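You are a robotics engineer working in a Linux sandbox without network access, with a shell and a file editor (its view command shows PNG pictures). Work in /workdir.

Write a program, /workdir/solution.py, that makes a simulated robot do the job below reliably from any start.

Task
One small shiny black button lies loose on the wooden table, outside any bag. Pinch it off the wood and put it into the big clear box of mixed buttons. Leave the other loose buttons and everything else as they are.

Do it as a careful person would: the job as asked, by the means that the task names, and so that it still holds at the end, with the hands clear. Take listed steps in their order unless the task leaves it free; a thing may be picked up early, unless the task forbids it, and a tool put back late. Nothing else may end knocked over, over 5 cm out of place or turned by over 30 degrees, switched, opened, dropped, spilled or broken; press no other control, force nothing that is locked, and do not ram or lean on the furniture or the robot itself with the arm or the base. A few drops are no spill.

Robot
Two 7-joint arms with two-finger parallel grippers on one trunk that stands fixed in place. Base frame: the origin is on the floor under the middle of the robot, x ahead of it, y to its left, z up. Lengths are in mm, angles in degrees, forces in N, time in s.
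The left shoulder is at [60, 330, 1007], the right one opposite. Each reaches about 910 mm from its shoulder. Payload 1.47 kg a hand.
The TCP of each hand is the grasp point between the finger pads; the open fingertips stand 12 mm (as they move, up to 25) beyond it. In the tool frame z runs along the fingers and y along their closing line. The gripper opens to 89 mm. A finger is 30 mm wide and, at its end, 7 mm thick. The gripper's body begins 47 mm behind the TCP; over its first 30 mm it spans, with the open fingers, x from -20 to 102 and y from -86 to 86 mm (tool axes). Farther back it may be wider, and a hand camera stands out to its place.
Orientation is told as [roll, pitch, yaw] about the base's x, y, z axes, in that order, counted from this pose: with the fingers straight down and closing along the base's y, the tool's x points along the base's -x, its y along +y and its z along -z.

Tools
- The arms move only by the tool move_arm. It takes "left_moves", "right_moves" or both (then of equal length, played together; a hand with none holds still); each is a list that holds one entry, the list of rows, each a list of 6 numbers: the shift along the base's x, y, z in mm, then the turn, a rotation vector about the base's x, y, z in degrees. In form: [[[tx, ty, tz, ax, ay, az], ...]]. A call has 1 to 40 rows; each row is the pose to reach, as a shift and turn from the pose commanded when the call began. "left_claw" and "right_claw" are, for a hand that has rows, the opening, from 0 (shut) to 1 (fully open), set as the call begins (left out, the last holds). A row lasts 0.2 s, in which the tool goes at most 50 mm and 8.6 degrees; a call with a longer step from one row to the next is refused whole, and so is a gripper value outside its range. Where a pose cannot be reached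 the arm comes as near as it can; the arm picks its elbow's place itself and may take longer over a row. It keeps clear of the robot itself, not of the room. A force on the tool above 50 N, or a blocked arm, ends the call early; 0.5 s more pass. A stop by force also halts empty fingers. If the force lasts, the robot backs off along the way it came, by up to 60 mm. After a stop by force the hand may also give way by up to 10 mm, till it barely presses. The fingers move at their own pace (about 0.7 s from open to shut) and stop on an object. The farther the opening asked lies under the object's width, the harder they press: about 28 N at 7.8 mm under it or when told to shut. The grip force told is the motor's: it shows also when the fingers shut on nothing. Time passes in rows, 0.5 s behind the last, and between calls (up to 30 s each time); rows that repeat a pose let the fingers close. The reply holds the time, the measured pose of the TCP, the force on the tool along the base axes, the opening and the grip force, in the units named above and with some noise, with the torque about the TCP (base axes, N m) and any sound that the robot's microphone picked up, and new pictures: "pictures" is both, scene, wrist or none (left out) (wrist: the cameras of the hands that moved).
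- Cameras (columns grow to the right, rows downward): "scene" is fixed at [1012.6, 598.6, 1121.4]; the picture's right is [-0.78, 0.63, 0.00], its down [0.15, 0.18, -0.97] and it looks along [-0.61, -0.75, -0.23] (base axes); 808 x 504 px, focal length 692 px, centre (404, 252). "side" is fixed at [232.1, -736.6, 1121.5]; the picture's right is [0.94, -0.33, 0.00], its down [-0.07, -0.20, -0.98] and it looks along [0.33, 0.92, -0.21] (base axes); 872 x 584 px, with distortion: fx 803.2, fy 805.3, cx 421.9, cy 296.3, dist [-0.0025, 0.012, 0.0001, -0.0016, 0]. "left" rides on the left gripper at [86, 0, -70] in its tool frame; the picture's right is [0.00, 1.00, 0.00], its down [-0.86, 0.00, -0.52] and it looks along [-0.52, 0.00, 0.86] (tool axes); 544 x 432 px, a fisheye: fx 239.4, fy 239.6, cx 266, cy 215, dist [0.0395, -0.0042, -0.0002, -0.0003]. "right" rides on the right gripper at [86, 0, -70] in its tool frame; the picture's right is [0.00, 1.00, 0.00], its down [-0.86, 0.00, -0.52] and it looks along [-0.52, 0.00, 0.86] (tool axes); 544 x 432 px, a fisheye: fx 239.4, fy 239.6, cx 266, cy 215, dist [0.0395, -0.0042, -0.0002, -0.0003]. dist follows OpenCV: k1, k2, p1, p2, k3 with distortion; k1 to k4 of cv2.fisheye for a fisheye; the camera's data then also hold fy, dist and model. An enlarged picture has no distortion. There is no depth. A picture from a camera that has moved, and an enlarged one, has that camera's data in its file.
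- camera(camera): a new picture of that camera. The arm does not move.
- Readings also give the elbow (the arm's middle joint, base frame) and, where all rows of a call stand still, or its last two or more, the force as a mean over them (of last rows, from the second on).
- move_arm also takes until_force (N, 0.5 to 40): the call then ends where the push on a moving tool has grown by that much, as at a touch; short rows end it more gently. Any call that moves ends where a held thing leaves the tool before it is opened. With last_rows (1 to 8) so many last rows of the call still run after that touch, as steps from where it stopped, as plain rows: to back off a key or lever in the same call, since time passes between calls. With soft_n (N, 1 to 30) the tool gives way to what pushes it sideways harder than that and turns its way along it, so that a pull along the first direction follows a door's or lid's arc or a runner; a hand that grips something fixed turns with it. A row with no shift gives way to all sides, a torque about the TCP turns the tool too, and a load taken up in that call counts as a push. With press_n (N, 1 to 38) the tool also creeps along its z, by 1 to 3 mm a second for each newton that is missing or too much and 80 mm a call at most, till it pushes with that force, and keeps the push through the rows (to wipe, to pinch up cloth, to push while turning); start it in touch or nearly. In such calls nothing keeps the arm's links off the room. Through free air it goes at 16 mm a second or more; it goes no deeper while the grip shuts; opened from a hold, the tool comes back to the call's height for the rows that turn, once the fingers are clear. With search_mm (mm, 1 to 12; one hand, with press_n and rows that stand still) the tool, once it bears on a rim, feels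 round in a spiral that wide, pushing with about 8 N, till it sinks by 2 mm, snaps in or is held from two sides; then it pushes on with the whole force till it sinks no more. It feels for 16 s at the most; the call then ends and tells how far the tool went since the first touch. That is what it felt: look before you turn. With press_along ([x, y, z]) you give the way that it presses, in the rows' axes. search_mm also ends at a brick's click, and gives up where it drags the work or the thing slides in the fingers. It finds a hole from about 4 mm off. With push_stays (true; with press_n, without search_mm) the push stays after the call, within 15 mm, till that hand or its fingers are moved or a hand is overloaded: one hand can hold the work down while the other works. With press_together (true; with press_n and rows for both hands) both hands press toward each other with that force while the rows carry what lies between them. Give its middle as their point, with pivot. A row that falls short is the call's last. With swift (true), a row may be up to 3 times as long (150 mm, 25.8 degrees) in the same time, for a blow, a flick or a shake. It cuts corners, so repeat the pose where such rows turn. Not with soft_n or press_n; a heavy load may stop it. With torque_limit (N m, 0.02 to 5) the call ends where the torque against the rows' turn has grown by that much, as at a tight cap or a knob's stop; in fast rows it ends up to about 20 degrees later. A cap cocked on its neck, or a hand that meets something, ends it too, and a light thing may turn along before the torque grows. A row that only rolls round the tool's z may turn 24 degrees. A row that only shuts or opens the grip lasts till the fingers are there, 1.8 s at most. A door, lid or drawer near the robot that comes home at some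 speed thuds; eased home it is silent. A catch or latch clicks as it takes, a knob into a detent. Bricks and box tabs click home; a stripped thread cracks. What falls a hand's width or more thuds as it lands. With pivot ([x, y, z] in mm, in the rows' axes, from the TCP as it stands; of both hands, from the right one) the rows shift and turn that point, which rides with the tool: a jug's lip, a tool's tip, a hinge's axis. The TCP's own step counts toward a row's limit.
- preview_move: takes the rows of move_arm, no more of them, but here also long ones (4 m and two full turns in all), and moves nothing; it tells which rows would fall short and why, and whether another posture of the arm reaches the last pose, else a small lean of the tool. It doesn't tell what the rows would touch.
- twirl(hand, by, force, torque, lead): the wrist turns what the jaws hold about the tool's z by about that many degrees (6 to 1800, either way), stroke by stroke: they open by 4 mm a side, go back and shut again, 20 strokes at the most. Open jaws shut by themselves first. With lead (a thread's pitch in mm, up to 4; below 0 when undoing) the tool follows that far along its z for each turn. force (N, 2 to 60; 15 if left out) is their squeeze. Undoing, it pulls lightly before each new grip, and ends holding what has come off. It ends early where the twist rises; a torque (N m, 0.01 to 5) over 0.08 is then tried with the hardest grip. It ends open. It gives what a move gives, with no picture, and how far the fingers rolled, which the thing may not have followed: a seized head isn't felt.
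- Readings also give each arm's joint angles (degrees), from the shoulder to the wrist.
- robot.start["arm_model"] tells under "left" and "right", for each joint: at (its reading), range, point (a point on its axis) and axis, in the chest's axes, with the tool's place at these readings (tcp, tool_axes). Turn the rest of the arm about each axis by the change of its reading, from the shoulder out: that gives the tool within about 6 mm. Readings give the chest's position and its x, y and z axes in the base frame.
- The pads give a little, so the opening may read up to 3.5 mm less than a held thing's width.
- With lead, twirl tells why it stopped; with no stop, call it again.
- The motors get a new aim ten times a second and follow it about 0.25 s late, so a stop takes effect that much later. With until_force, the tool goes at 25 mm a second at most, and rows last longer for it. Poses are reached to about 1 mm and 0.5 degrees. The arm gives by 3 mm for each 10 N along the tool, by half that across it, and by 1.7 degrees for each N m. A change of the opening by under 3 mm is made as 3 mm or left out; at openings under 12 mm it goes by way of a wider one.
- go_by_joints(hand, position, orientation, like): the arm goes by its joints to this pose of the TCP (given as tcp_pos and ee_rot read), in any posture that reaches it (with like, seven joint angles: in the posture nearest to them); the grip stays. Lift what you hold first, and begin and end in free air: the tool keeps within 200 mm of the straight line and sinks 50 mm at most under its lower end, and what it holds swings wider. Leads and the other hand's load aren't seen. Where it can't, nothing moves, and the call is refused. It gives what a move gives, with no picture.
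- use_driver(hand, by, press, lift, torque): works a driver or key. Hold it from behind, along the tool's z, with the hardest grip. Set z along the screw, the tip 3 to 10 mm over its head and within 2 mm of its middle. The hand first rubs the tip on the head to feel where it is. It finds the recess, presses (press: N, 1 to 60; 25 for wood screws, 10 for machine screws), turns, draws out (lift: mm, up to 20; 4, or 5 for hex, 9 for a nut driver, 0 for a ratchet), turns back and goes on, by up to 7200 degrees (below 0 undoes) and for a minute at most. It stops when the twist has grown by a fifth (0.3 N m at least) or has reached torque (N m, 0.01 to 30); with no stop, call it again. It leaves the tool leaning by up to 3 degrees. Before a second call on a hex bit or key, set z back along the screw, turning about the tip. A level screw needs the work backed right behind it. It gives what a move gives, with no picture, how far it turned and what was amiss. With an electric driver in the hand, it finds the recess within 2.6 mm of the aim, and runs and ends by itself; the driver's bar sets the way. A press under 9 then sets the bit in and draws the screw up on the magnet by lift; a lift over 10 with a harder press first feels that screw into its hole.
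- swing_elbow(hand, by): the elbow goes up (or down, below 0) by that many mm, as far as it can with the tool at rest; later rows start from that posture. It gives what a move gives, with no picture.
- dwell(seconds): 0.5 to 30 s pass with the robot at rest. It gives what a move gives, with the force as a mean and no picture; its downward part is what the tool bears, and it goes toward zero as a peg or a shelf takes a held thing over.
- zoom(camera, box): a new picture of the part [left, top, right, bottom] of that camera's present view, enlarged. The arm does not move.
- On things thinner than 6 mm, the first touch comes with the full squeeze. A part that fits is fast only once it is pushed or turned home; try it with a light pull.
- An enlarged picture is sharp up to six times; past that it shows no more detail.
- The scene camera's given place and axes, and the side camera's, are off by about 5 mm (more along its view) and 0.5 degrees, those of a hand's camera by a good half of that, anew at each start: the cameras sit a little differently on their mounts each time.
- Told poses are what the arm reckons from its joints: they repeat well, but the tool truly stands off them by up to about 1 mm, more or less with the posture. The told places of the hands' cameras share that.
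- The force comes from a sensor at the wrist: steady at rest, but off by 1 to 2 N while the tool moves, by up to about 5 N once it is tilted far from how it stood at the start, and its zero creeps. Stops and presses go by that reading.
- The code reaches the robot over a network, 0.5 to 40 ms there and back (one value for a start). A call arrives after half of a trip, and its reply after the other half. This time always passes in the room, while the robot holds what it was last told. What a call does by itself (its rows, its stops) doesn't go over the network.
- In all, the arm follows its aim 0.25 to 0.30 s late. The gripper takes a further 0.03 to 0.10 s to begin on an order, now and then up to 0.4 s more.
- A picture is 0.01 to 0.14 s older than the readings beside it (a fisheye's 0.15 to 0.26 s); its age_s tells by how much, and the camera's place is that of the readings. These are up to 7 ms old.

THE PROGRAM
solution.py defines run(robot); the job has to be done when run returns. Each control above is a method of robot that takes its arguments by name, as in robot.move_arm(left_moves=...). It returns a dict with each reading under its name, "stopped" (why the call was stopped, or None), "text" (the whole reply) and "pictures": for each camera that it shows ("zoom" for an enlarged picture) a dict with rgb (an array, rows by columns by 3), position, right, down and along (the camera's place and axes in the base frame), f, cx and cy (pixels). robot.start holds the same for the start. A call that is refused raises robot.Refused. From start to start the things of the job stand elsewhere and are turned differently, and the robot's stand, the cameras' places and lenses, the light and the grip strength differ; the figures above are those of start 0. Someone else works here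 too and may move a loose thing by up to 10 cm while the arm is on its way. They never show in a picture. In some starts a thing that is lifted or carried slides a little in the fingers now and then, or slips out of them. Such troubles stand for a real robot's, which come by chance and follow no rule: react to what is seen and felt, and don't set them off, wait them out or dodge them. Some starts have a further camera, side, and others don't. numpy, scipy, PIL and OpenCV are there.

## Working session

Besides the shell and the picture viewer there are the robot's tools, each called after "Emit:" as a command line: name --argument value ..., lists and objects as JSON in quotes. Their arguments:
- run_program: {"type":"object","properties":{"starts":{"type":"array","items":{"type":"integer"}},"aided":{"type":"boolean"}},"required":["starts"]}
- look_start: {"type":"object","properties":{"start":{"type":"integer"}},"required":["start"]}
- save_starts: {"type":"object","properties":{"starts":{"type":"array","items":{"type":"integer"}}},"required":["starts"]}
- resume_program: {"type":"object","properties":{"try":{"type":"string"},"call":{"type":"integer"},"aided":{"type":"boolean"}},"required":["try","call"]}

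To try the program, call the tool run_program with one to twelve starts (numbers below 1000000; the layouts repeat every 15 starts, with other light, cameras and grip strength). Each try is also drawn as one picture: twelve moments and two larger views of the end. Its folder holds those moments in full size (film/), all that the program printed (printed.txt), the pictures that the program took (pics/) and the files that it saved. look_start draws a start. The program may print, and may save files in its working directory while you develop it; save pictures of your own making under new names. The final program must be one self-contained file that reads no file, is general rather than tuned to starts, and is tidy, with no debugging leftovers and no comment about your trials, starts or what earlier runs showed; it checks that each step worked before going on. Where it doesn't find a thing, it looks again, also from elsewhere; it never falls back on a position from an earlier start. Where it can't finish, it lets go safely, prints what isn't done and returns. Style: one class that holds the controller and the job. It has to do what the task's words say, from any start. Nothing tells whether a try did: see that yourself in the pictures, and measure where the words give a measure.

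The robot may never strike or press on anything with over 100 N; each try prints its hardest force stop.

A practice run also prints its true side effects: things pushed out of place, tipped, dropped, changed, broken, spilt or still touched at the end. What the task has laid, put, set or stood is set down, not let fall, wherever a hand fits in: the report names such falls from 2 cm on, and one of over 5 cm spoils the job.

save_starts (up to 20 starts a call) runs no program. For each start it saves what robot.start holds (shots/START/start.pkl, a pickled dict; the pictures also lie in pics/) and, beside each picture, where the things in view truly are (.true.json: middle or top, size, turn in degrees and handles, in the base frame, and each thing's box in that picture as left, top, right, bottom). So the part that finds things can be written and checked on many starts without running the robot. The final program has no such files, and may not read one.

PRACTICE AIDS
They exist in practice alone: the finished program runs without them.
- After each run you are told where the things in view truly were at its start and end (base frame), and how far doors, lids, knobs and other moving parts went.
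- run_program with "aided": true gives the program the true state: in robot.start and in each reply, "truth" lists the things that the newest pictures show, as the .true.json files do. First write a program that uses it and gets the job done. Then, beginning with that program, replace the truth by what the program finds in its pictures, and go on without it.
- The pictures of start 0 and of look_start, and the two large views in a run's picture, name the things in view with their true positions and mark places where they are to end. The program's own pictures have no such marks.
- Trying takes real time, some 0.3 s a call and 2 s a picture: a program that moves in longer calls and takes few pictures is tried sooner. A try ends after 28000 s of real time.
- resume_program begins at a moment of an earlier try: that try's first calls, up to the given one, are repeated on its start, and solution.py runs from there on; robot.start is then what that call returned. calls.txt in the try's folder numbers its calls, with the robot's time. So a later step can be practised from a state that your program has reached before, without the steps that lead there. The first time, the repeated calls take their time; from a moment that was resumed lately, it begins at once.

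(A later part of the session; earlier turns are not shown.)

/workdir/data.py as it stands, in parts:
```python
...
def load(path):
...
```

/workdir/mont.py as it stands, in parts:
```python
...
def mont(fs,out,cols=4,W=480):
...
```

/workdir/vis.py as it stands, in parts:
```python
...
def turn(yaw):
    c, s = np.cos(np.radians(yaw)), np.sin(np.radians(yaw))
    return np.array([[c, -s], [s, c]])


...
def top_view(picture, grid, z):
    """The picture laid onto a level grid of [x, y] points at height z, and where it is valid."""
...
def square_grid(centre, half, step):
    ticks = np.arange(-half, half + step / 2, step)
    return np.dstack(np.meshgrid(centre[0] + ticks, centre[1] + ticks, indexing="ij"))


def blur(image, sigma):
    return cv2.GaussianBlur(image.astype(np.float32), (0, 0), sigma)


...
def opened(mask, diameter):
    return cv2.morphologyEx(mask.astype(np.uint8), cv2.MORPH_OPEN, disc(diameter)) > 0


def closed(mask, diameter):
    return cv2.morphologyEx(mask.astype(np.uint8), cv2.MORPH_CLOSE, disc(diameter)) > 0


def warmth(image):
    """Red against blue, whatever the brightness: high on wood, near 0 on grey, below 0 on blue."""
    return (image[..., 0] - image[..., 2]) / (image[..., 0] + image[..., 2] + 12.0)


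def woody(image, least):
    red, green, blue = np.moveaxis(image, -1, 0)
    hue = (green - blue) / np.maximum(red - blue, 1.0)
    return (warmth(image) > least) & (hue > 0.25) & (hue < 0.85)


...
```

View /workdir/v/m.png

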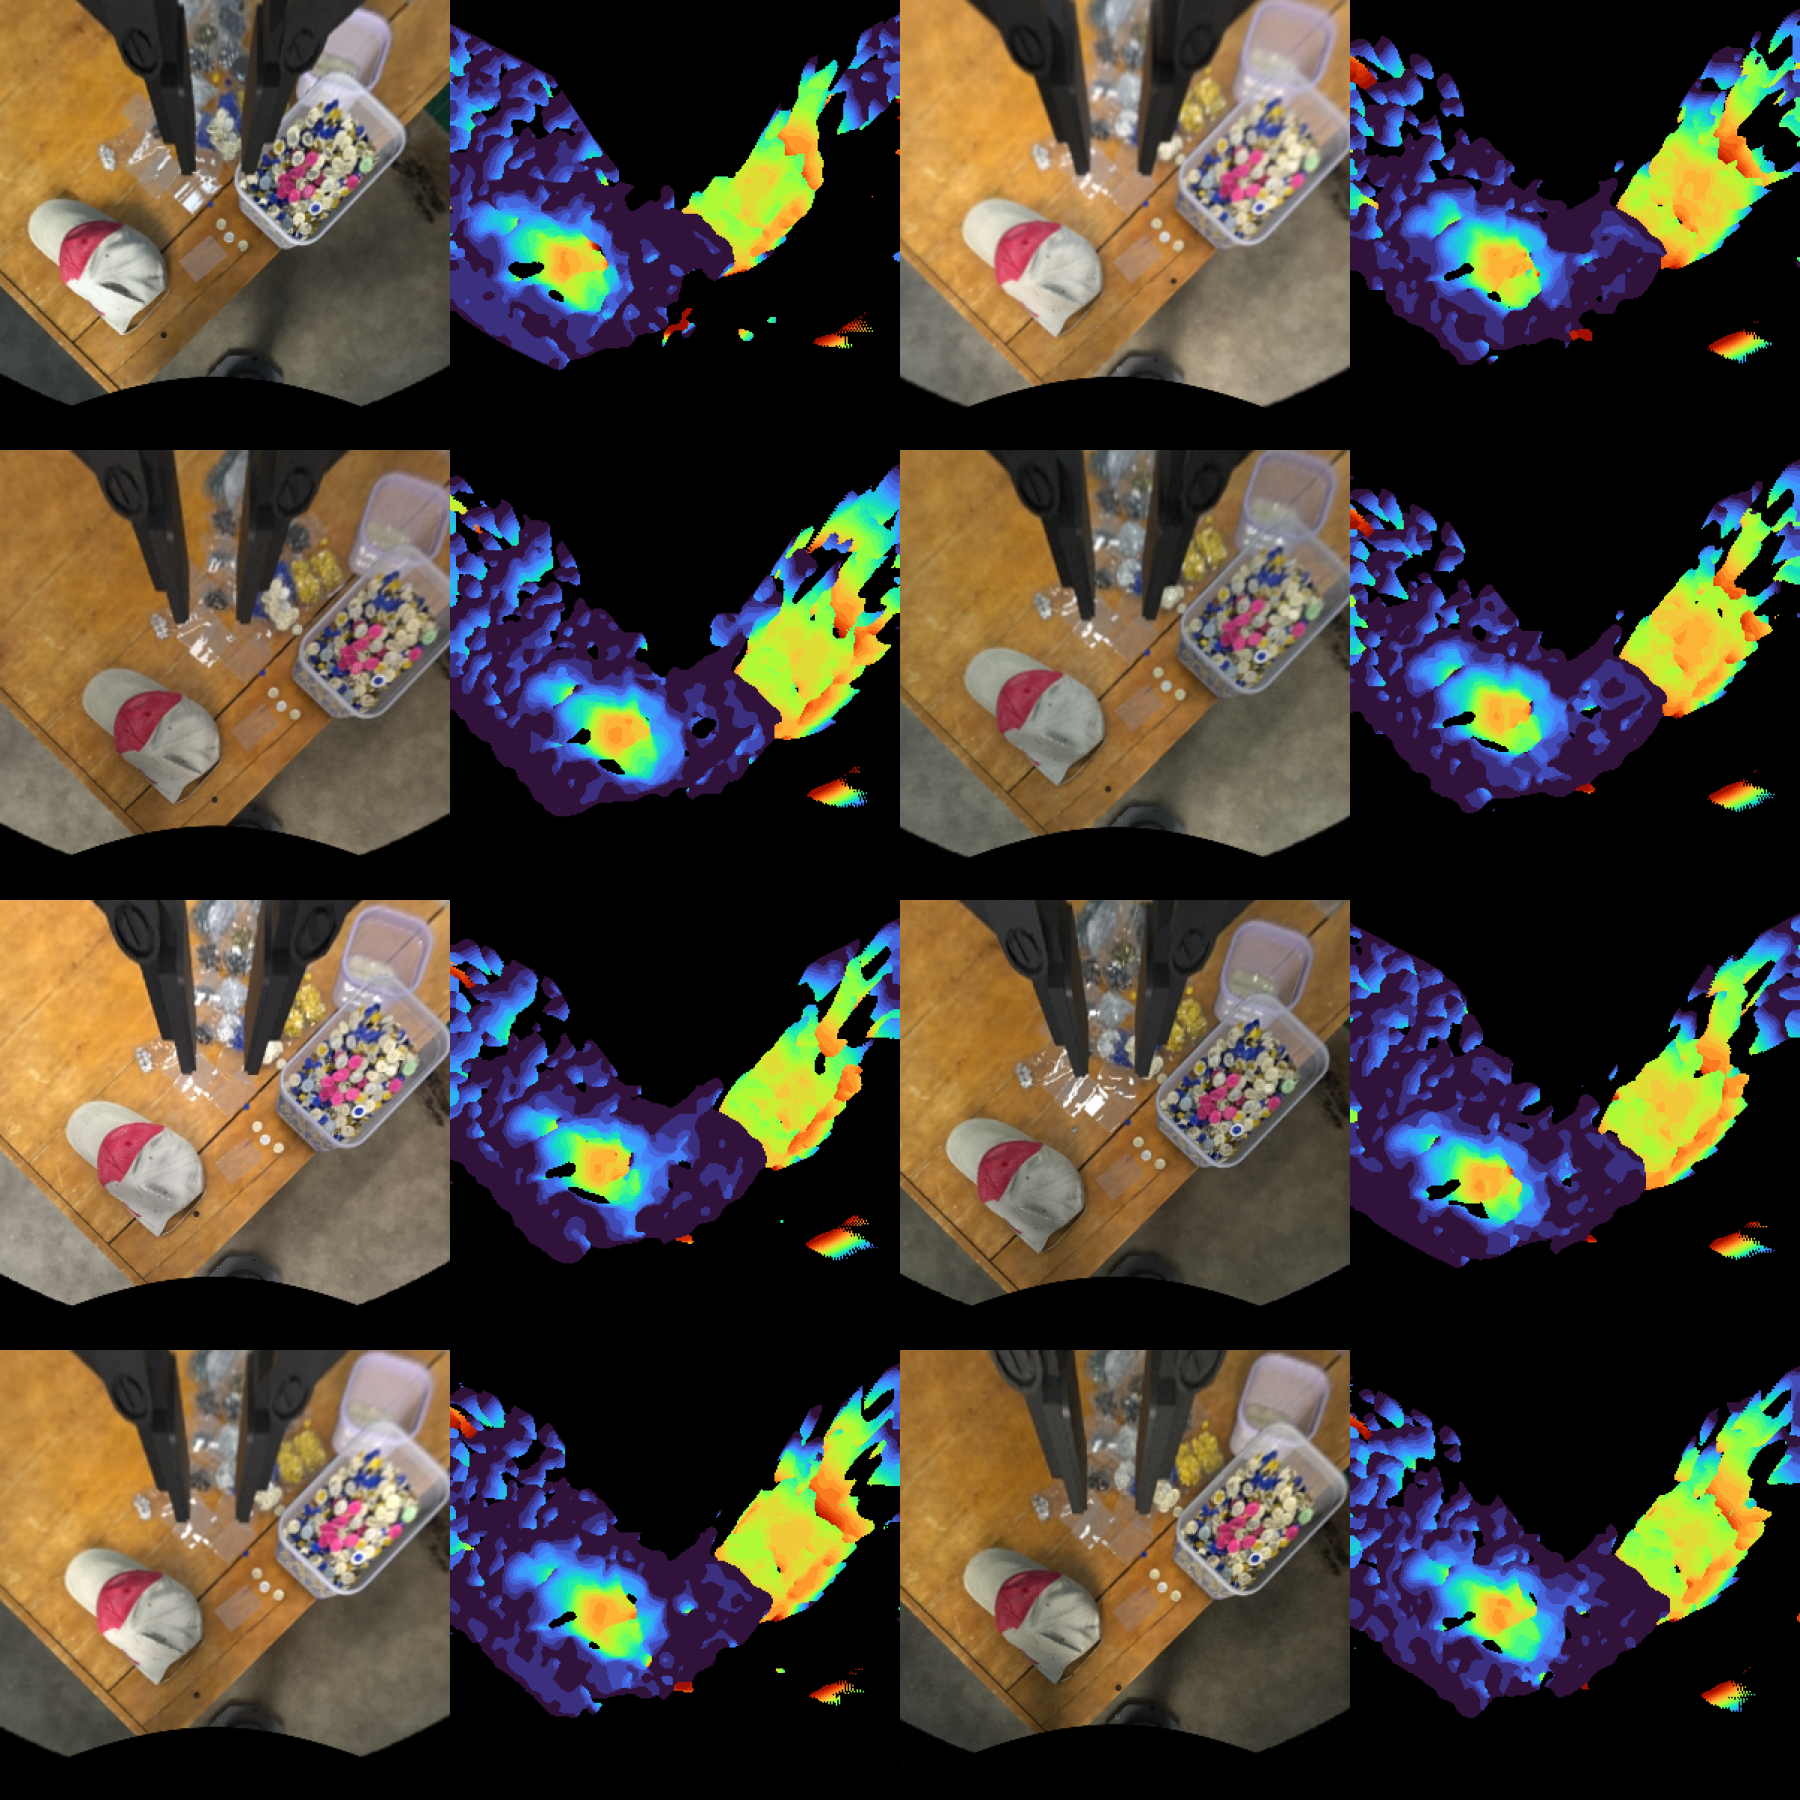

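```bash
cd /workdir; cat > t4.py <<'E'
from vis import *; from data import *; from mont import mont
import time
def busy(im,step):
    g=np.log(im.mean(-1)+15); d=blur(g,1.5/step)-blur(g,6/step)
    return np.sqrt(blur(d*d,7/step))
def rect(step,yaw,size):
    g=square_grid((0,0),165,step)@turn(yaw)
    return ((np.abs(g[...,0])<size[0]/2)&(np.abs(g[...,1])<size[1]/2)).astype(np.float32)
ims=[]
for r in RUNS:
    d=load(r)
    for tag in 'AB':
        g=square_grid((680,50),330,3)
        a,ok=top_view(d[tag][0],g,740+57)
        b=busy(a,3)*ok
        m=np.clip(b/np.percentile(b[ok],95),0,1)*~woody(blur(a,3),.35)
        best=(-9,)
        for yaw in range(-90,90,3):
            i=rect(3,yaw,(225,148)); o=rect(3,yaw,(290,210))-i
            s=cv2.filter2D(m.astype(np.float32),-1,i/i.sum()-o/o.sum(),borderType=cv2.BORDER_CONSTANT)
            k=np.unravel_index(s.argmax(),s.shape); best=max(best,(s[k],yaw,*g[k]))
        e=(np.array(best[2:])-d['box'][:2])@turn(-44)
        print(r,tag,np.round(best,2),e.round(0),np.percentile(b[ok],95).round(2))
        if tag=='A': ims+=[a.astype(np.uint8)[::-1,::-1,::-1],cv2.applyColorMap((m*255).astype(np.uint8),cv2.COLORMAP_TURBO)[::-1,::-1]]
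mont(ims[:8],'v/m.png',4,400)
E
python3 t4.py
```

```text
runs/008_start10 A [ 5.00e-01 -3.60e+01  7.04e+02  5.00e+00] [-16.  -9.] 0.22
runs/008_start10 B [ 5.80e-01 -4.50e+01  6.89e+02 -4.00e+00] [-21. -26.] 0.24
runs/008_start12 A [ 4.30e-01  2.70e+01  6.83e+02 -1.90e+01] [-63.  10.] 0.14
runs/008_start12 B [ 4.2e-01 -3.0e+01  7.1e+02 -5.2e+01] [-21.   5.] 0.16
runs/008_start13 A [ 3.8e-01  2.4e+01  6.5e+02 -5.2e+01] [-64.  13.] 0.19
runs/008_start13 B [ 4.00e-01  2.70e+01  6.59e+02 -5.80e+01] [-53.  15.] 0.21
runs/008_start14 A [ 4.10e-01  3.90e+01  6.92e+02 -2.80e+01] [-51.   9.] 0.16
runs/008_start14 B [ 4.40e-01 -3.00e+01  7.13e+02 -5.80e+01] [-15.   2.] 0.18
runs/008_start19 A [ 4.00e-01  4.20e+01  6.95e+02 -3.70e+01] [-42.   5.] 0.21
runs/008_start19 B [ 4.4e-01 -3.0e+01  7.1e+02 -6.1e+01] [-15.  -2.] 0.22
runs/008_start21 A [4.5e-01 2.7e+01 6.5e+02 8.0e+00] [-56.   5.] 0.22
runs/008_start21 B [ 4.90e-01 -3.30e+01  6.74e+02 -2.20e+01] [-18.   0.] 0.23
runs/008_start7 A [ 4.60e-01  2.70e+01  6.83e+02 -2.20e+01] [-62.   8.] 0.17
runs/008_start7 B [ 4.4e-01  3.0e+01  6.8e+02 -2.8e+01] [-60.   2.] 0.2
runs/008_start9 A [ 4.40e-01  3.60e+01  6.89e+02 -3.10e+01] [-51.   5.] 0.22
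runs/008_start9 B [ 4.50e-01  3.00e+01  6.83e+02 -3.10e+01] [-55.   1.] 0.23
```

View /workdir/v/m.png

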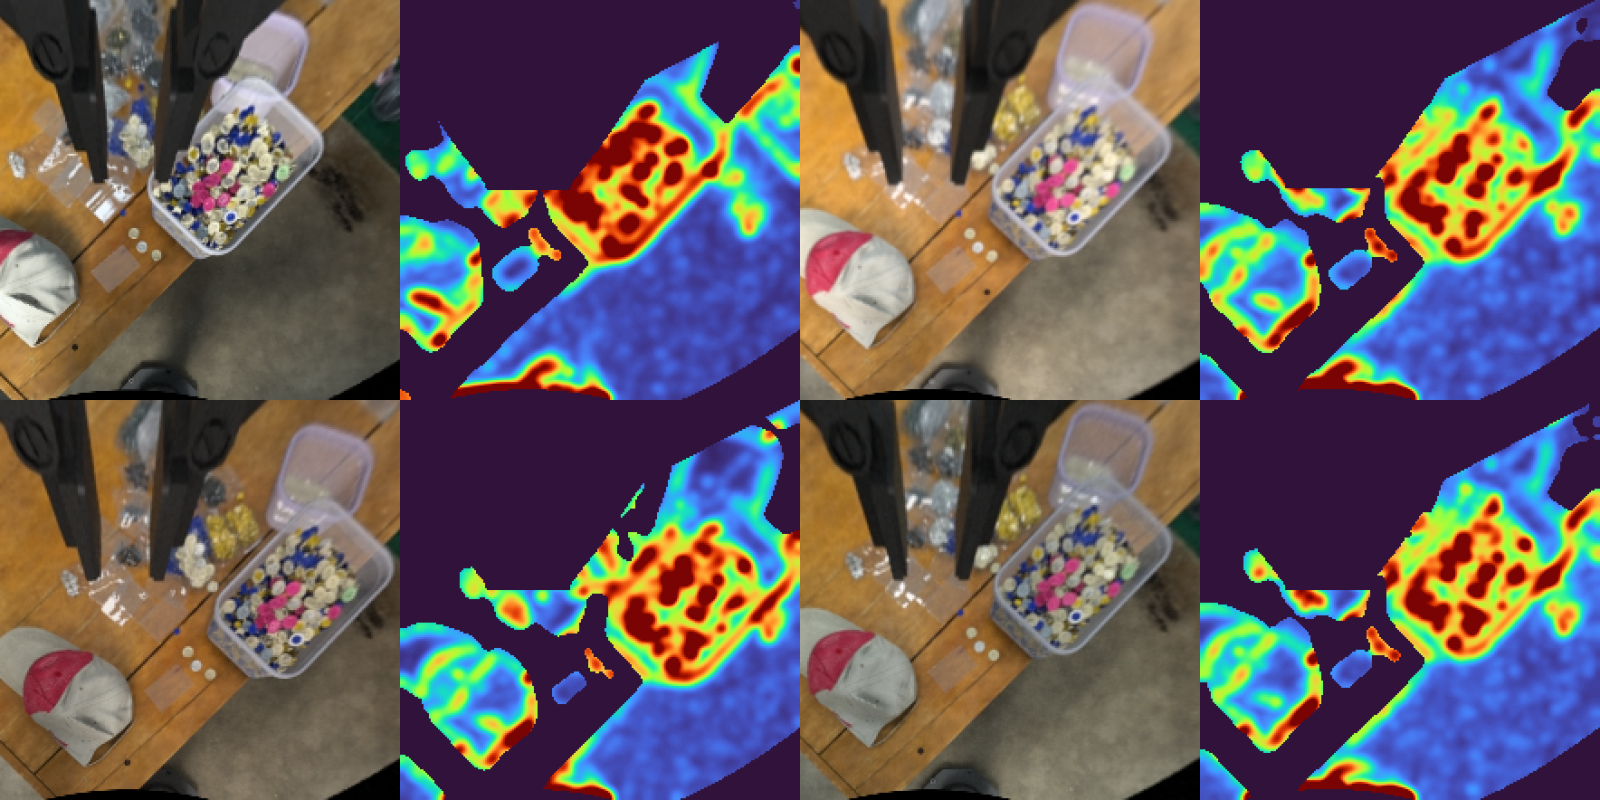

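```bash
cd /workdir; cat > t4.py <<'E'
from vis import *; from data import *; from mont import mont
import time
BOX=np.array([262.,178.,78.])
def fit(pic,zt,centre,half,dbg=None):
    step=2.
    g=square_grid(centre,half,step)
    a,ok=top_view(pic,g,zt+BOX[2])
    blue=blur(np.log(a[...,2]+15),1.5)
    gx,gy=np.gradient(blue); hxx,hxy=np.gradient(gx); hyy=np.gradient(gy)[1]
    grey=np.log(a.mean(-1)+15); d=blur(grey,.75)-blur(grey,3); busy=np.sqrt(blur(d*d,3))*ok
    busy=np.clip(busy/np.percentile(busy[ok],95),0,1).astype(np.float32)
    k=square_grid((0,0),166,step)
    res=[]
    for yaw in range(-90,90,2):
        loc=np.abs(k@turn(yaw)); s=0
        for ax in (0,1):
            n=turn(yaw)[:,ax]; t=turn(yaw)[:,1-ax]
            across=-(hxx*n[0]**2+2*hxy*n[0]*n[1]+hyy*n[1]**2); along=hxx*t[0]**2+2*hxy*t[0]*t[1]+hyy*t[1]**2
            ridge=np.clip((across-np.abs(along))/.02,0,1)*ok
            side=((np.abs(loc[...,ax]-(BOX[ax]/2-INS))<2)&(loc[...,1-ax]<BOX[1-ax]/2-30)).astype(np.float32)
            s=s+cv2.filter2D(ridge.astype(np.float32),-1,side/side.sum()/2,borderType=cv2.BORDER_CONSTANT)
        inner=(loc<BOX[:2]/2-25).all(-1).astype(np.float32)
        f=cv2.filter2D(busy,-1,inner/inner.sum(),borderType=cv2.BORDER_CONSTANT)
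        tot=s*f
        i=np.unravel_index(tot.argmax(),s.shape); res.append((tot[i],yaw,*g[i],s[i],f[i]))
    res=np.array(res); best=res[res[:,0].argmax()]
    far=res[np.abs((res[:,1]-best[1]+90)%180-90)>12][:,0].max()
    return best,far,a
ims=[]
import sys
INS=float(sys.argv[1])
np.set_printoptions(suppress=True,precision=2)
for r in RUNS:
    d=load(r)
    for tag in 'AB':
        t0=time.time()
        best,far,a=fit(d[tag][0],740,(680,50),330)
        e=(np.array(best[2:4])-d['box'][:2])@turn(-44)
        print(r,tag,best,far.round(2),e.round(0),round(time.time()-t0,1))
        a=np.ascontiguousarray(a.astype(np.uint8)[...,::-1])
        c=np.array([[1,1],[1,-1],[-1,-1],[-1,1]])*BOX[:2]/2@turn(best[1]).T+best[2:4]
        cv2.polylines(a,[((c-np.array([680,50])+330)/2)[:,::-1].astype(np.int32)],True,(0,0,255),1)
        if tag=='A': ims+=[a[::-1,::-1][20:260,90:]]
mont(ims[:8],'v/m.png',4,480)
E
python3 t4.py 4
```

```text
runs/008_start10 A [  0.53 -44.   718.     4.     0.73   0.73] 0.25 [-6.  0.] 1.4
runs/008_start10 B [  0.51 -44.   718.     2.     0.74   0.68] 0.21 [-4. -1.] 1.4
runs/008_start12 A [  0.58 -44.   718.   -68.     0.88   0.66] 0.26 [-4. -1.] 1.4
runs/008_start12 B [  0.62 -44.   718.   -70.     0.88   0.71] 0.25 [-3. -3.] 1.4
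runs/008_start13 A [   0.66  -44.    682.   -102.      0.91    0.72] 0.34 [-6. -1.] 1.4
runs/008_start13 B [   0.7   -44.    684.   -102.      0.95    0.74] 0.31 [-5.  1.] 1.3
runs/008_start14 A [  0.63 -44.   720.   -70.     0.89   0.7 ] 0.28 [-1. -1.] 1.4
runs/008_start14 B [  0.65 -44.   720.   -70.     0.87   0.75] 0.26 [-1. -1.] 1.4
runs/008_start19 A [  0.64 -44.   718.   -74.     0.89   0.72] 0.28 [-0. -6.] 1.4
runs/008_start19 B [  0.68 -44.   718.   -72.     0.9    0.75] 0.27 [-1. -4.] 1.4
runs/008_start21 A [  0.73 -44.   682.   -32.     0.92   0.79] 0.3 [-6. -1.] 1.4
runs/008_start21 B [  0.68 -44.   684.   -34.     0.86   0.79] 0.31 [-3. -1.] 1.4
runs/008_start7 A [  0.62 -44.   718.   -66.     0.89   0.7 ] 0.29 [-6.  1.] 1.4
runs/008_start7 B [  0.65 -44.   718.   -68.     0.87   0.75] 0.29 [-5. -1.] 1.4
runs/008_start9 A [  0.64 -44.   722.   -68.     0.91   0.7 ] 0.31 [-1.  1.] 1.4
runs/008_start9 B [  0.64 -44.   722.   -68.     0.83   0.77] 0.3 [-1.  1.] 1.4
```

View /workdir/v/m.png

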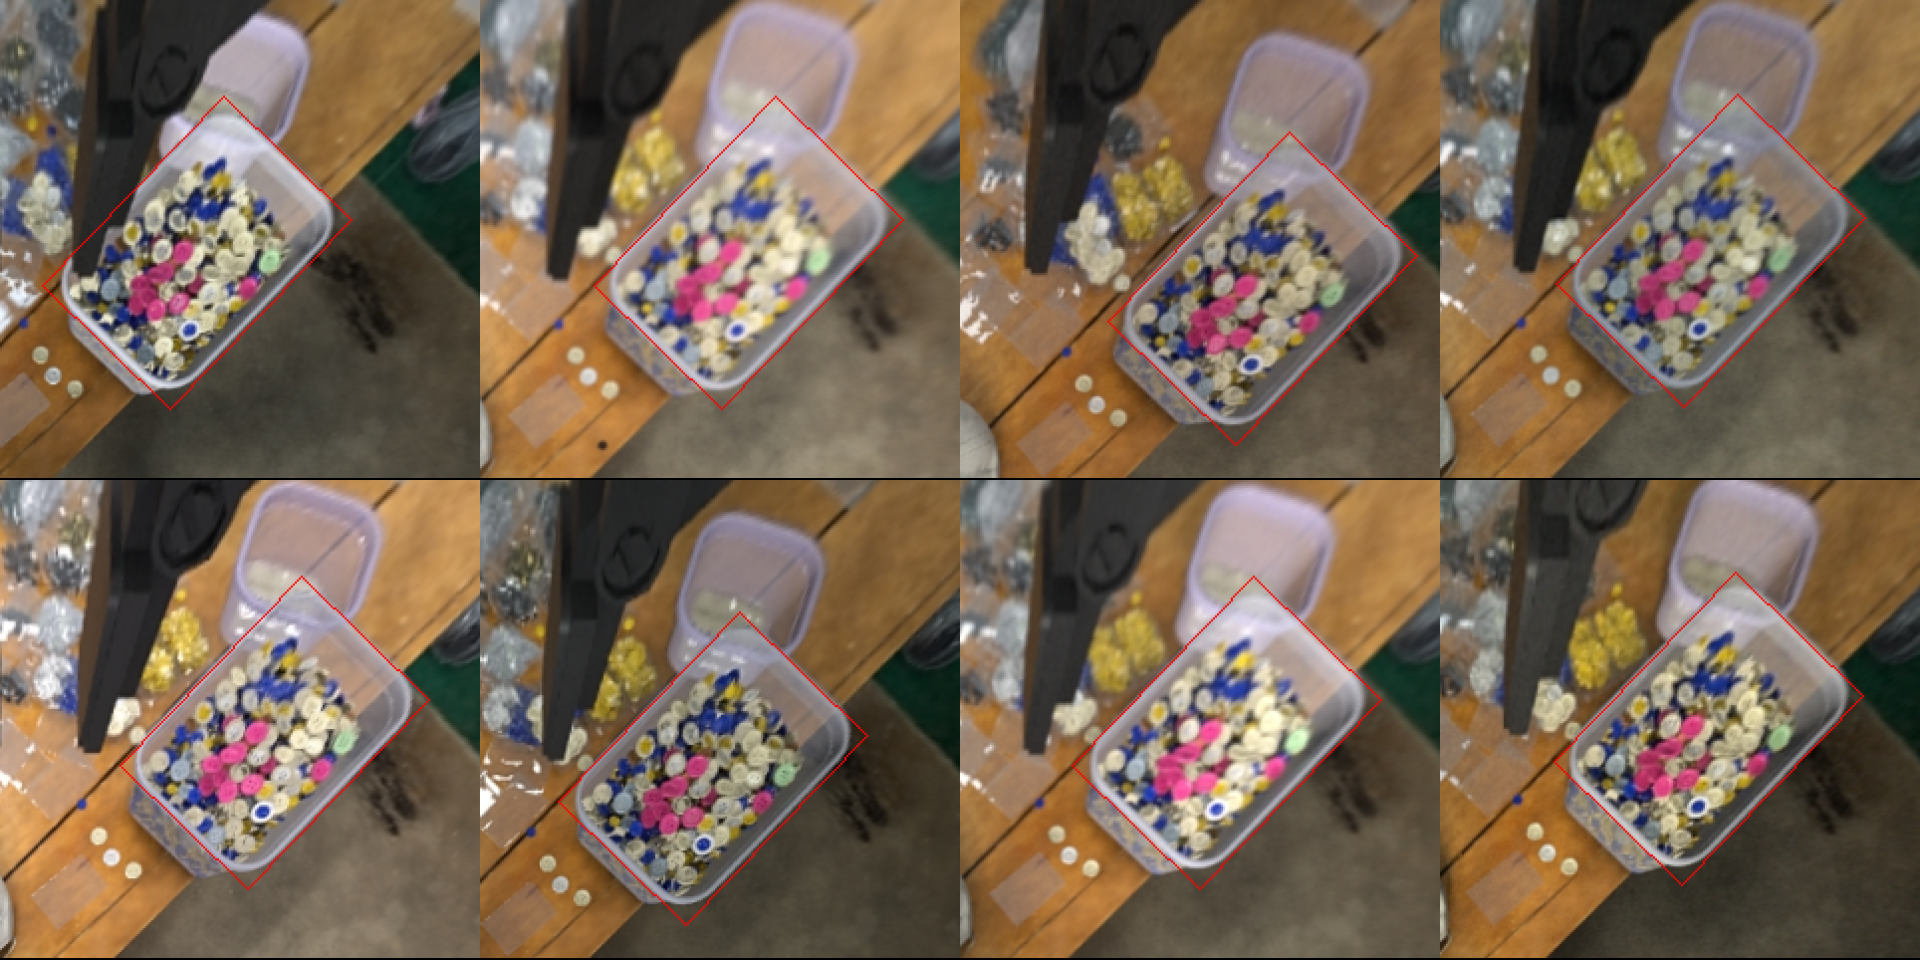

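```bash
cd /workdir; cat > t5.py <<'E'
from vis import *; from data import *; from mont import mont
import time,sys
def spots(pic,centre,half,z,step):
    g=square_grid(centre,half,step)
    a,ok=top_view(pic,g,z); a=blur(a,max(.5,.35/step))
    red=a[...,0]
    around=cv2.morphologyEx(red,cv2.MORPH_CLOSE,np.ones((int(22/step)|1,)*2,np.uint8))
    dark=(red<.5*around)&ok
    dark=closed(dark,1.5/step) if step<1 else dark
    dark=opened(dark,2.2/step)
    lab,n=ndimage.label(dark); out=[]
    for i,sl in enumerate(ndimage.find_objects(lab),1):
        pad=int(9/step); sl=tuple(slice(max(s.start-pad,0),s.stop+pad) for s in sl)
        m=lab[sl]==i
        pts=g[sl][m]
        if not 20<len(pts)*step**2<330: continue
        ev,vec=np.linalg.eigh(np.cov(pts.T)); wid,ln=4*np.sqrt(np.maximum(ev,0))
        if not 8<ln<24: continue
        dist=ndimage.distance_transform_edt(~m)*step; ring=(dist>2.5)&(dist<7)
        if ok[sl][ring].mean()<.9: continue
        col=np.median(a[sl][m],0); rc=np.median(a[sl][ring],0)
        out.append(dict(xy=pts.mean(0),ln=ln,wid=wid,col=col,ratio=col/rc.mean(),ring=woody(a[sl],.28)[ring].mean(),film=woody(a[sl],.12)[ring].mean(),warm=warmth(col)))
    return out
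if __name__=='__main__':
  np.set_printoptions(suppress=True,precision=2)
  for r in RUNS:
    d=load(r)
    for tag,step in (('A',1.),('B',1.),('tile',.4),('topz',.3)):
        for p in d[tag]:
            c,h=((650,150),380) if tag in 'AB' else (p['k']['c'][:2],115 if tag=='tile' else 60)
            for s in spots(p,c,h,742,step):
                true=np.linalg.norm(s['xy']-d['b'][:2])<9
                if true or s['film']>.7: print(r[9:],tag,'TRUE' if true else '    ',(s['xy']-(d['b'] if true else d['box'])[:2]).round(1),'L%.1f W%.1f'%(s['ln'],s['wid']),s['ratio'],'warm %.2f ring %.2f film %.2f'%(s['warm'],s['ring'],s['film']))
E
time python3 t5.py > /tmp/o.txt; grep TRUE /tmp/o.txt | awk '{print}' | head -40; grep -v TRUE /tmp/o.txt | wc -l;  grep -v TRUE /tmp/o.txt | head -50
```

```text
start10 A TRUE [ 1.2 -1.4] L11.6 W11.0 [0.45 0.33 0.2 ] warm 0.32 ring 1.00 film 1.00
start10 B TRUE [ 1.  -1.8] L11.6 W10.8 [0.38 0.28 0.16] warm 0.32 ring 1.00 film 1.00
start10 tile TRUE [ 2.1 -1.3] L14.1 W12.0 [0.23 0.24 0.24] warm -0.02 ring 1.00 film 1.00
start10 topz TRUE [ 2.  -0.7] L12.9 W11.6 [0.21 0.22 0.25] warm -0.05 ring 1.00 film 1.00
start12 A TRUE [-1.5  1.1] L8.9 W8.4 [0.58 0.39 0.25] warm 0.36 ring 1.00 film 1.00
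start12 B TRUE [-2.1  0.1] L9.3 W8.9 [0.59 0.4  0.27] warm 0.33 ring 1.00 film 1.00
start12 tile TRUE [-1.3  0.7] L11.7 W11.6 [0.29 0.27 0.28] warm 0.00 ring 1.00 film 1.00
start12 topz TRUE [-0.9  0.5] L11.9 W11.7 [0.26 0.25 0.26] warm -0.01 ring 1.00 film 1.00
start13 A TRUE [-1.4  1.6] L11.3 W10.8 [0.52 0.38 0.23] warm 0.34 ring 1.00 film 1.00
start13 B TRUE [-1.3  2.1] L11.8 W11.0 [0.44 0.33 0.2 ] warm 0.31 ring 1.00 film 1.00
start13 tile TRUE [-0.8  2.5] L13.3 W12.0 [0.3  0.29 0.28] warm 0.03 ring 1.00 film 1.00
start13 topz TRUE [-0.2  2.5] L12.6 W12.0 [0.27 0.25 0.26] warm 0.02 ring 1.00 film 1.00
start14 A TRUE [ 1.  -2.5] L10.9 W10.1 [0.49 0.39 0.21] warm 0.33 ring 1.00 film 1.00
start14 B TRUE [ 1.1 -3.6] L11.1 W10.2 [0.48 0.36 0.22] warm 0.32 ring 1.00 film 1.00
start14 tile TRUE [ 1.5 -2.5] L12.5 W12.0 [0.26 0.27 0.26] warm 0.00 ring 1.00 film 1.00
start14 topz TRUE [ 1.6 -1.6] L12.1 W11.8 [0.25 0.25 0.26] warm -0.03 ring 1.00 film 1.00
start19 A TRUE [-2.6 -1.2] L11.5 W10.8 [0.48 0.34 0.22] warm 0.32 ring 1.00 film 1.00
start19 B TRUE [-2.8 -0.2] L11.4 W10.9 [0.43 0.32 0.2 ] warm 0.31 ring 1.00 film 1.00
start19 tile TRUE [-2.1  0.4] L12.5 W12.3 [0.28 0.27 0.28] warm 0.01 ring 0.99 film 1.00
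start19 topz TRUE [-2.1 -2.1] L12.5 W12.2 [0.25 0.24 0.26] warm -0.01 ring 0.98 film 1.00
start21 topz TRUE [-0.5  1.5] L12.0 W11.8 [0.22 0.22 0.23] warm -0.00 ring 1.00 film 1.00
start7 A TRUE [2.6 0.4] L10.4 W9.7 [0.57 0.42 0.25] warm 0.33 ring 1.00 film 1.00
start7 B TRUE [2.3 0.1] L11.0 W10.4 [0.5  0.35 0.2 ] warm 0.35 ring 1.00 film 1.00
start7 tile TRUE [2.9 0.5] L12.6 W11.8 [0.27 0.26 0.25] warm 0.02 ring 1.00 film 1.00
start7 topz TRUE [3.4 1.4] L12.1 W11.7 [0.26 0.25 0.26] warm 0.01 ring 1.00 film 1.00
start9 A TRUE [1.7 4. ] L11.3 W11.1 [0.47 0.35 0.18] warm 0.39 ring 0.96 film 1.00
start9 B TRUE [1.  5.2] L11.9 W10.8 [0.45 0.34 0.18] warm 0.36 ring 0.96 film 1.00
start9 tile TRUE [2.4 5.6] L15.2 W12.0 [0.26 0.25 0.23] warm 0.06 ring 0.91 film 1.00
start9 topz TRUE [3.4 3.3] L14.7 W12.2 [0.26 0.25 0.23] warm 0.06 ring 0.92 film 1.00
102
start10 A      [-278.  485.] L12.8 W2.4 [0.67 0.41 0.07] warm 0.71 ring 1.00 film 1.00
start10 A      [-89.8 239.6] L17.4 W2.8 [0.66 0.41 0.15] warm 0.55 ring 1.00 film 1.00
start10 A      [-30.7 179.9] L13.5 W9.4 [0.57 0.56 1.1 ] warm -0.30 ring 0.70 film 0.97
start10 A      [  31.5 -219.5] L15.9 W5.7 [0.75 0.66 0.52] warm 0.14 ring 0.00 film 0.83
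start10 B      [-270.8  528.3] L9.1 W5.5 [0.65 0.61 0.5 ] warm 0.12 ring 0.49 film 0.70
start10 B      [-265.5  498.3] L20.1 W2.9 [0.72 0.42 0.07] warm 0.74 ring 1.00 film 1.00
start10 B      [-249.8  514.4] L12.9 W3.4 [0.71 0.43 0.08] warm 0.70 ring 1.00 film 1.00
start10 B      [-63.9 214.3] L9.0 W3.1 [0.72 0.41 0.12] warm 0.63 ring 1.00 film 1.00
start10 B      [-41. 192.] L17.6 W3.3 [0.73 0.41 0.1 ] warm 0.67 ring 0.72 film 0.87
start10 B      [  2.3 151. ] L9.0 W4.5 [0.68 0.41 0.18] warm 0.53 ring 0.56 film 0.70
start10 B      [ 68.1 -18.3] L9.1 W4.8 [0.98 0.65 0.41] warm 0.38 ring 0.44 film 0.72
start10 tile      [-226.7  284.8] L23.3 W2.9 [0.88 0.63 0.29] warm 0.45 ring 0.79 film 0.87
start10 tile      [-192.5  262.7] L11.8 W6.9 [0.63 0.44 0.19] warm 0.45 ring 0.67 film 0.73
start10 tile      [-193.   262.3] L12.1 W6.5 [0.66 0.46 0.21] warm 0.45 ring 0.66 film 0.77
start12 A      [-233.7  291.8] L18.0 W4.5 [0.87 0.6  0.29] warm 0.45 ring 0.39 film 0.77
start12 A      [-124.8  273.2] L9.8 W3.5 [0.71 0.5  0.29] warm 0.38 ring 0.65 film 0.78
start12 A      [-32.5 180. ] L10.6 W7.9 [0.63 0.55 1.06] warm -0.24 ring 0.57 film 0.82
start12 B      [-127.5  274.2] L14.5 W3.8 [0.72 0.51 0.3 ] warm 0.37 ring 0.71 film 0.83
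start12 B      [-75.8 -24.2] L12.0 W5.4 [0.71 0.6  0.45] warm 0.20 ring 0.44 film 0.72
start12 B      [-32.5 179.3] L10.6 W7.1 [0.66 0.62 1.12] warm -0.24 ring 0.32 film 0.71
start12 tile      [-31.5 179.4] L15.5 W10.7 [0.44 0.54 1.23] warm -0.45 ring 0.90 film 0.95
start12 tile      [-322.2  444. ] L9.3 W2.9 [0.64 0.41 0.16] warm 0.54 ring 1.00 film 1.00
start12 tile      [-310.2  454.7] L9.0 W6.4 [0.6  0.4  0.17] warm 0.51 ring 1.00 film 1.00
start12 tile      [-292.4  474. ] L21.4 W2.9 [0.65 0.42 0.17] warm 0.54 ring 1.00 film 1.00
start12 tile      [-251.4  514.9] L8.9 W3.0 [0.67 0.43 0.17] warm 0.54 ring 1.00 film 1.00
start12 topz      [-156.7   65.8] L9.8 W5.9 [0.73 0.64 0.52] warm 0.16 ring 0.63 film 1.00
start13 A      [-281.5  428.5] L20.9 W2.4 [0.69 0.42 0.11] warm 0.60 ring 1.00 film 1.00
start13 A      [-263.7  410.3] L19.4 W3.1 [0.63 0.4  0.12] warm 0.56 ring 0.76 film 0.85
start13 A      [-32.2 181.1] L13.2 W9.7 [0.56 0.51 1.03] warm -0.28 ring 0.94 film 1.00
start13 B      [-307.8  456.1] L11.9 W2.8 [0.71 0.42 0.12] warm 0.59 ring 1.00 film 1.00
start13 tile      [-278.4  332.2] L13.9 W3.3 [1.11 0.77 0.37] warm 0.45 ring 0.88 film 0.99
start13 tile      [-163.   267.9] L21.5 W4.1 [0.79 0.51 0.21] warm 0.51 ring 0.51 film 0.85
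start13 tile      [-165.2  267.5] L17.1 W3.9 [0.8  0.51 0.21] warm 0.51 ring 0.56 film 0.90
start13 tile      [-179.2   91. ] L10.4 W6.4 [0.71 0.6  0.47] warm 0.18 ring 0.64 film 1.00
start13 tile      [43.6 25.2] L10.7 W5.8 [0.62 0.55 0.34] warm 0.26 ring 0.66 film 0.71
start13 tile      [-169.9  599.7] L22.1 W3.1 [0.67 0.42 0.16] warm 0.55 ring 1.00 film 1.00
start13 tile      [-305.7  454.4] L20.7 W3.9 [0.55 0.34 0.1 ] warm 0.56 ring 1.00 film 1.00
start13 tile      [-293.6  476.2] L19.4 W3.0 [0.66 0.4  0.12] warm 0.59 ring 1.00 film 1.00
start13 tile      [-280.6  489.2] L15.0 W2.8 [0.66 0.41 0.14] warm 0.57 ring 1.00 film 1.00
start13 tile      [-249.9  520. ] L14.3 W3.0 [0.66 0.4  0.13] warm 0.58 ring 1.00 film 1.00
start13 tile      [-227.4  542.5] L19.3 W3.3 [0.68 0.44 0.18] warm 0.52 ring 1.00 film 1.00
start13 tile      [-208.   561.9] L17.3 W3.2 [0.65 0.41 0.15] warm 0.55 ring 1.00 film 1.00
start13 tile      [ 63.6 123. ] L17.7 W7.0 [0.6  0.47 0.36] warm 0.23 ring 0.13 film 0.79
start13 tile      [108.5  98.2] L15.7 W7.4 [0.83 0.65 0.54] warm 0.19 ring 0.64 film 0.91
start13 tile      [134.3  56. ] L13.7 W5.2 [0.91 0.74 0.61] warm 0.18 ring 0.51 film 0.90
start13 tile      [151.   64.7] L10.4 W6.5 [0.84 0.74 0.56] warm 0.19 ring 0.56 film 0.92
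start13 topz      [-305.4  217.8] L10.0 W6.2 [0.72 0.64 0.52] warm 0.15 ring 0.63 film 1.00
start14 A      [-121.2  268.4] L16.6 W4.3 [0.61 0.43 0.23] warm 0.39 ring 0.70 film 0.80
start14 A      [-88.5 236.5] L14.4 W2.4 [0.71 0.47 0.21] warm 0.48 ring 1.00 film 1.00
start14 A      [-48.3 197.6] L19.8 W3.0 [0.7  0.41 0.1 ] warm 0.66 ring 1.00 film 1.00
real	0m3.180s
user	0m2.967s
sys	0m0.423s
```

```bash
cd /workdir; cat > t6.py <<'E'
from t5 import *
np.set_printoptions(suppress=True,precision=2)
ims=[]
for r in sorted(glob.glob('runs/00[4-8]_*')):
    try: d=load(r)
    except Exception as e: print(r,'noload',e); continue
    for tag,ps in d.items():
        if not isinstance(ps,list): continue
        for p in ps:
            if p.get('model')=='fisheye': continue
            ray=p['along']+p['right']*(272-p['cx'])/p['f']+p['down']*(272-p['cy'])/p['f']
            t=(742-p['position'][2])/ray[2]; c=p['position']+t*ray
            h=min(140,t*272/p['f']*1.2)
            for s in spots(p,c,h,742,.4):
                true=np.linalg.norm(s['xy']-d['b'][:2])<9
                if true and s['ratio'].max()<.34: continue
                if true or (s['ratio'].max()<.5 and s['film']>.15):
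                    print(r[5:],tag,'TRUE' if true else '    ',(s['xy']-(d['b'] if true else d['box'])[:2]).round(0),'L%.1f W%.1f'%(s['ln'],s['wid']),s['ratio'],'warm %.2f ring %.2f film %.2f'%(s['warm'],s['ring'],s['film']))
                    a,_=top_view(p,square_grid(s['xy'],30,.25),742); ims.append(a.astype(np.uint8)[::-1,::-1,::-1].copy())
mont(ims[:48],'v/m.png',8,200)
E
time python3 t6.py | head -70
```

```text
004_start1 s1z      [11. 30.] L16.8 W9.6 [0.36 0.35 0.5 ] warm -0.15 ring 0.35 film 0.40
004_start1 btn160_z TRUE [-6.  2.] L12.2 W11.5 [0.46 0.44 0.43] warm 0.03 ring 1.00 film 1.00
004_start1 after_z      [-44.  27.] L22.3 W8.8 [0.49 0.45 0.33] warm 0.18 ring 0.17 film 0.38
004_start2 s1z      [  0. 151.] L18.2 W3.6 [0.5  0.28 0.08] warm 0.60 ring 0.83 film 1.00
004_start2 btn160_z TRUE [-2. -3.] L13.1 W12.2 [0.36 0.37 0.39] warm -0.03 ring 1.00 film 1.00
004_start3 s1z      [-75.  22.] L20.1 W16.0 [0.44 0.4  0.33] warm 0.13 ring 0.00 film 0.24
004_start4 btn0_z TRUE [ 2. -2.] L12.2 W11.7 [0.34 0.35 0.35] warm -0.01 ring 0.98 film 0.99
004_start4 btn160_z TRUE [ 1. -1.] L12.3 W11.5 [0.44 0.44 0.44] warm 0.01 ring 0.97 film 0.98
004_start5 s1z      [-271.   97.] L12.9 W6.5 [0.36 0.32 0.26] warm 0.14 ring 0.00 film 0.30
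004_start5 s1z      [-101.  -39.] L11.6 W7.0 [0.36 0.31 0.24] warm 0.18 ring 0.00 film 0.33
004_start5 s1z      [-58.  -1.] L10.4 W4.0 [0.48 0.41 0.1 ] warm 0.60 ring 0.13 film 0.15
004_start5 btn160_z TRUE [2. 1.] L12.2 W11.9 [0.36 0.37 0.37] warm -0.02 ring 1.00 film 1.00
004_start6 btn160_z TRUE [ 3. -0.] L11.8 W8.5 [0.46 0.5  0.52] warm -0.06 ring 0.99 film 0.99
runs/005_start1 noload [Errno 2] No such file or directory: 'runs/005_start1/log.pkl'
runs/005_start3 noload [Errno 2] No such file or directory: 'runs/005_start3/log.pkl'
runs/005_start4 noload [Errno 2] No such file or directory: 'runs/005_start4/log.pkl'
runs/006_start6 noload [Errno 2] No such file or directory: 'runs/006_start6/log.pkl'
runs/007_start1 noload [Errno 2] No such file or directory: 'runs/007_start1/log.pkl'
runs/007_start4 noload [Errno 2] No such file or directory: 'runs/007_start4/log.pkl'
runs/007_start7 noload [Errno 2] No such file or directory: 'runs/007_start7/log.pkl'
runs/007_start8 noload [Errno 2] No such file or directory: 'runs/007_start8/log.pkl'
008_start10 tile      [-57. -29.] L19.2 W8.2 [0.49 0.44 0.31] warm 0.20 ring 0.10 film 0.20
008_start10 tile      [-129.  279.] L14.4 W7.0 [0.37 0.27 0.12] warm 0.39 ring 0.30 film 0.42
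008_start10 overz      [-55.  27.] L13.7 W7.9 [0.4  0.38 0.33] warm 0.09 ring 0.20 film 0.24
008_start10 overz      [-16. -37.] L11.3 W5.3 [0.36 0.33 0.21] warm 0.22 ring 0.14 film 0.17
008_start10 overz      [38. 34.] L19.5 W7.8 [0.28 0.28 0.45] warm -0.20 ring 0.20 film 0.34
008_start12 tile      [-61.  16.] L10.9 W8.0 [0.47 0.42 0.38] warm 0.09 ring 0.04 film 0.25
008_start12 tile      [-62. -38.] L8.7 W3.7 [0.42 0.38 0.37] warm 0.05 ring 0.16 film 0.27
008_start12 tile      [-27. -84.] L9.3 W7.4 [0.34 0.3  0.31] warm 0.05 ring 0.45 film 0.54
008_start12 tile      [-284.  344.] L12.8 W6.0 [0.5  0.36 0.21] warm 0.38 ring 0.20 film 0.38
008_start12 tile      [ 66. -45.] L11.1 W4.4 [0.44 0.36 0.28] warm 0.20 ring 0.23 film 0.41
008_start12 overz      [-57. -10.] L18.1 W10.4 [0.35 0.33 0.34] warm 0.01 ring 0.16 film 0.42
008_start12 overz      [-17. -42.] L9.4 W4.1 [0.4  0.37 0.29] warm 0.14 ring 0.25 film 0.34
008_start12 overz      [41. 33.] L20.6 W13.1 [0.44 0.35 0.24] warm 0.26 ring 0.04 film 0.21
008_start12 afterz      [-66.  17.] L11.9 W5.8 [0.33 0.31 0.32] warm 0.02 ring 0.23 film 0.44
008_start12 afterz      [-17.   4.] L11.5 W4.9 [0.47 0.4  0.18] warm 0.40 ring 0.61 film 0.69
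008_start12 afterz      [-66.  17.] L11.7 W5.8 [0.32 0.3  0.33] warm -0.00 ring 0.23 film 0.43
008_start12 afterz      [-17.   5.] L10.6 W5.0 [0.43 0.36 0.16] warm 0.40 ring 0.65 film 0.71
008_start12 afterz      [-66.  17.] L11.8 W5.8 [0.32 0.3  0.32] warm 0.01 ring 0.23 film 0.43
008_start12 afterz      [-17.   5.] L10.6 W5.0 [0.42 0.36 0.15] warm 0.41 ring 0.65 film 0.72
008_start13 tile      [-66.  13.] L13.5 W9.6 [0.45 0.41 0.4 ] warm 0.06 ring 0.04 film 0.37
008_start13 tile      [-66. -18.] L8.9 W3.5 [0.48 0.37 0.06] warm 0.68 ring 0.37 film 0.74
008_start13 tile      [-42. -27.] L11.2 W8.3 [0.3  0.3  0.29] warm 0.01 ring 0.05 film 0.23
008_start13 tile      [-38. -47.] L11.4 W4.0 [0.41 0.38 0.29] warm 0.16 ring 0.44 film 0.52
008_start13 overz      [-66.  31.] L12.9 W6.9 [0.4  0.35 0.31] warm 0.12 ring 0.18 film 0.43
008_start13 overz      [-25. -34.] L13.5 W5.7 [0.34 0.29 0.19] warm 0.26 ring 0.23 film 0.32
008_start13 afterz      [-66.   2.] L9.2 W5.9 [0.16 0.17 0.3 ] warm -0.26 ring 0.09 film 0.38
008_start13 afterz      [-54.  84.] L14.0 W9.6 [0.34 0.3  0.37] warm -0.04 ring 0.20 film 0.47
008_start13 afterz      [-66.   2.] L8.9 W5.9 [0.16 0.18 0.32] warm -0.27 ring 0.09 film 0.38
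008_start13 afterz      [-54.  84.] L14.1 W9.6 [0.32 0.29 0.37] warm -0.07 ring 0.20 film 0.48
008_start13 afterz      [-66.   2.] L8.9 W5.9 [0.15 0.17 0.31] warm -0.28 ring 0.09 film 0.39
008_start13 afterz      [-54.  84.] L14.0 W9.8 [0.31 0.29 0.36] warm -0.06 ring 0.20 film 0.49
008_start14 tile      [-59. -40.] L9.8 W5.2 [0.42 0.39 0.31] warm 0.13 ring 0.16 film 0.25
008_start14 tile      [-54. -16.] L13.3 W9.5 [0.4  0.34 0.17] warm 0.36 ring 0.24 film 0.29
008_start14 tile      [-24. -85.] L9.5 W6.7 [0.26 0.24 0.24] warm 0.02 ring 0.26 film 0.33
008_start14 tile      [-283.  343.] L10.1 W4.5 [0.41 0.3  0.16] warm 0.39 ring 0.15 film 0.26
008_start14 tile      [ 68. -47.] L11.2 W6.4 [0.49 0.39 0.27] warm 0.26 ring 0.23 film 0.32
008_start14 overz      [-55.  23.] L8.9 W5.4 [0.36 0.34 0.3 ] warm 0.09 ring 0.25 film 0.33
008_start14 overz      [-13. -41.] L9.8 W4.7 [0.35 0.34 0.24] warm 0.16 ring 0.21 film 0.25
008_start14 afterz      [-60.  22.] L20.1 W10.4 [0.32 0.3  0.22] warm 0.17 ring 0.18 film 0.23
008_start14 afterz      [-60.  22.] L20.4 W10.4 [0.33 0.3  0.18] warm 0.25 ring 0.15 film 0.18
008_start14 afterz      [-60.  22.] L20.2 W10.4 [0.33 0.31 0.18] warm 0.25 ring 0.16 film 0.18
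008_start19 tile      [-63. -42.] L11.6 W5.2 [0.35 0.32 0.3 ] warm 0.07 ring 0.18 film 0.26
008_start19 tile      [-58. -19.] L14.1 W11.1 [0.39 0.32 0.15] warm 0.39 ring 0.22 film 0.28
008_start19 tile      [-284.  347.] L23.4 W5.1 [0.49 0.35 0.18] warm 0.42 ring 0.36 film 0.46
008_start19 tile      [ 66. -50.] L11.5 W5.0 [0.37 0.29 0.25] warm 0.17 ring 0.25 film 0.34
008_start21 tile      [-65.  -7.] L14.5 W4.9 [0.43 0.36 0.09] warm 0.57 ring 0.23 film 0.31
008_start21 tile      [30. 29.] L22.2 W19.4 [0.31 0.28 0.26] warm 0.08 ring 0.16 film 0.19
008_start21 tile      [ 47. -77.] L15.8 W5.6 [0.43 0.39 0.19] warm 0.35 ring 0.16 film 0.32
008_start21 tile      [ 60. -36.] L13.1 W3.9 [0.36 0.32 0.27] warm 0.14 ring 0.26 film 0.35Exception ignored on flushing sys.stdout:
BrokenPipeError: [Errno 32] Broken pipe

real	0m5.435s
user	0m4.937s
sys	0m0.792s
```

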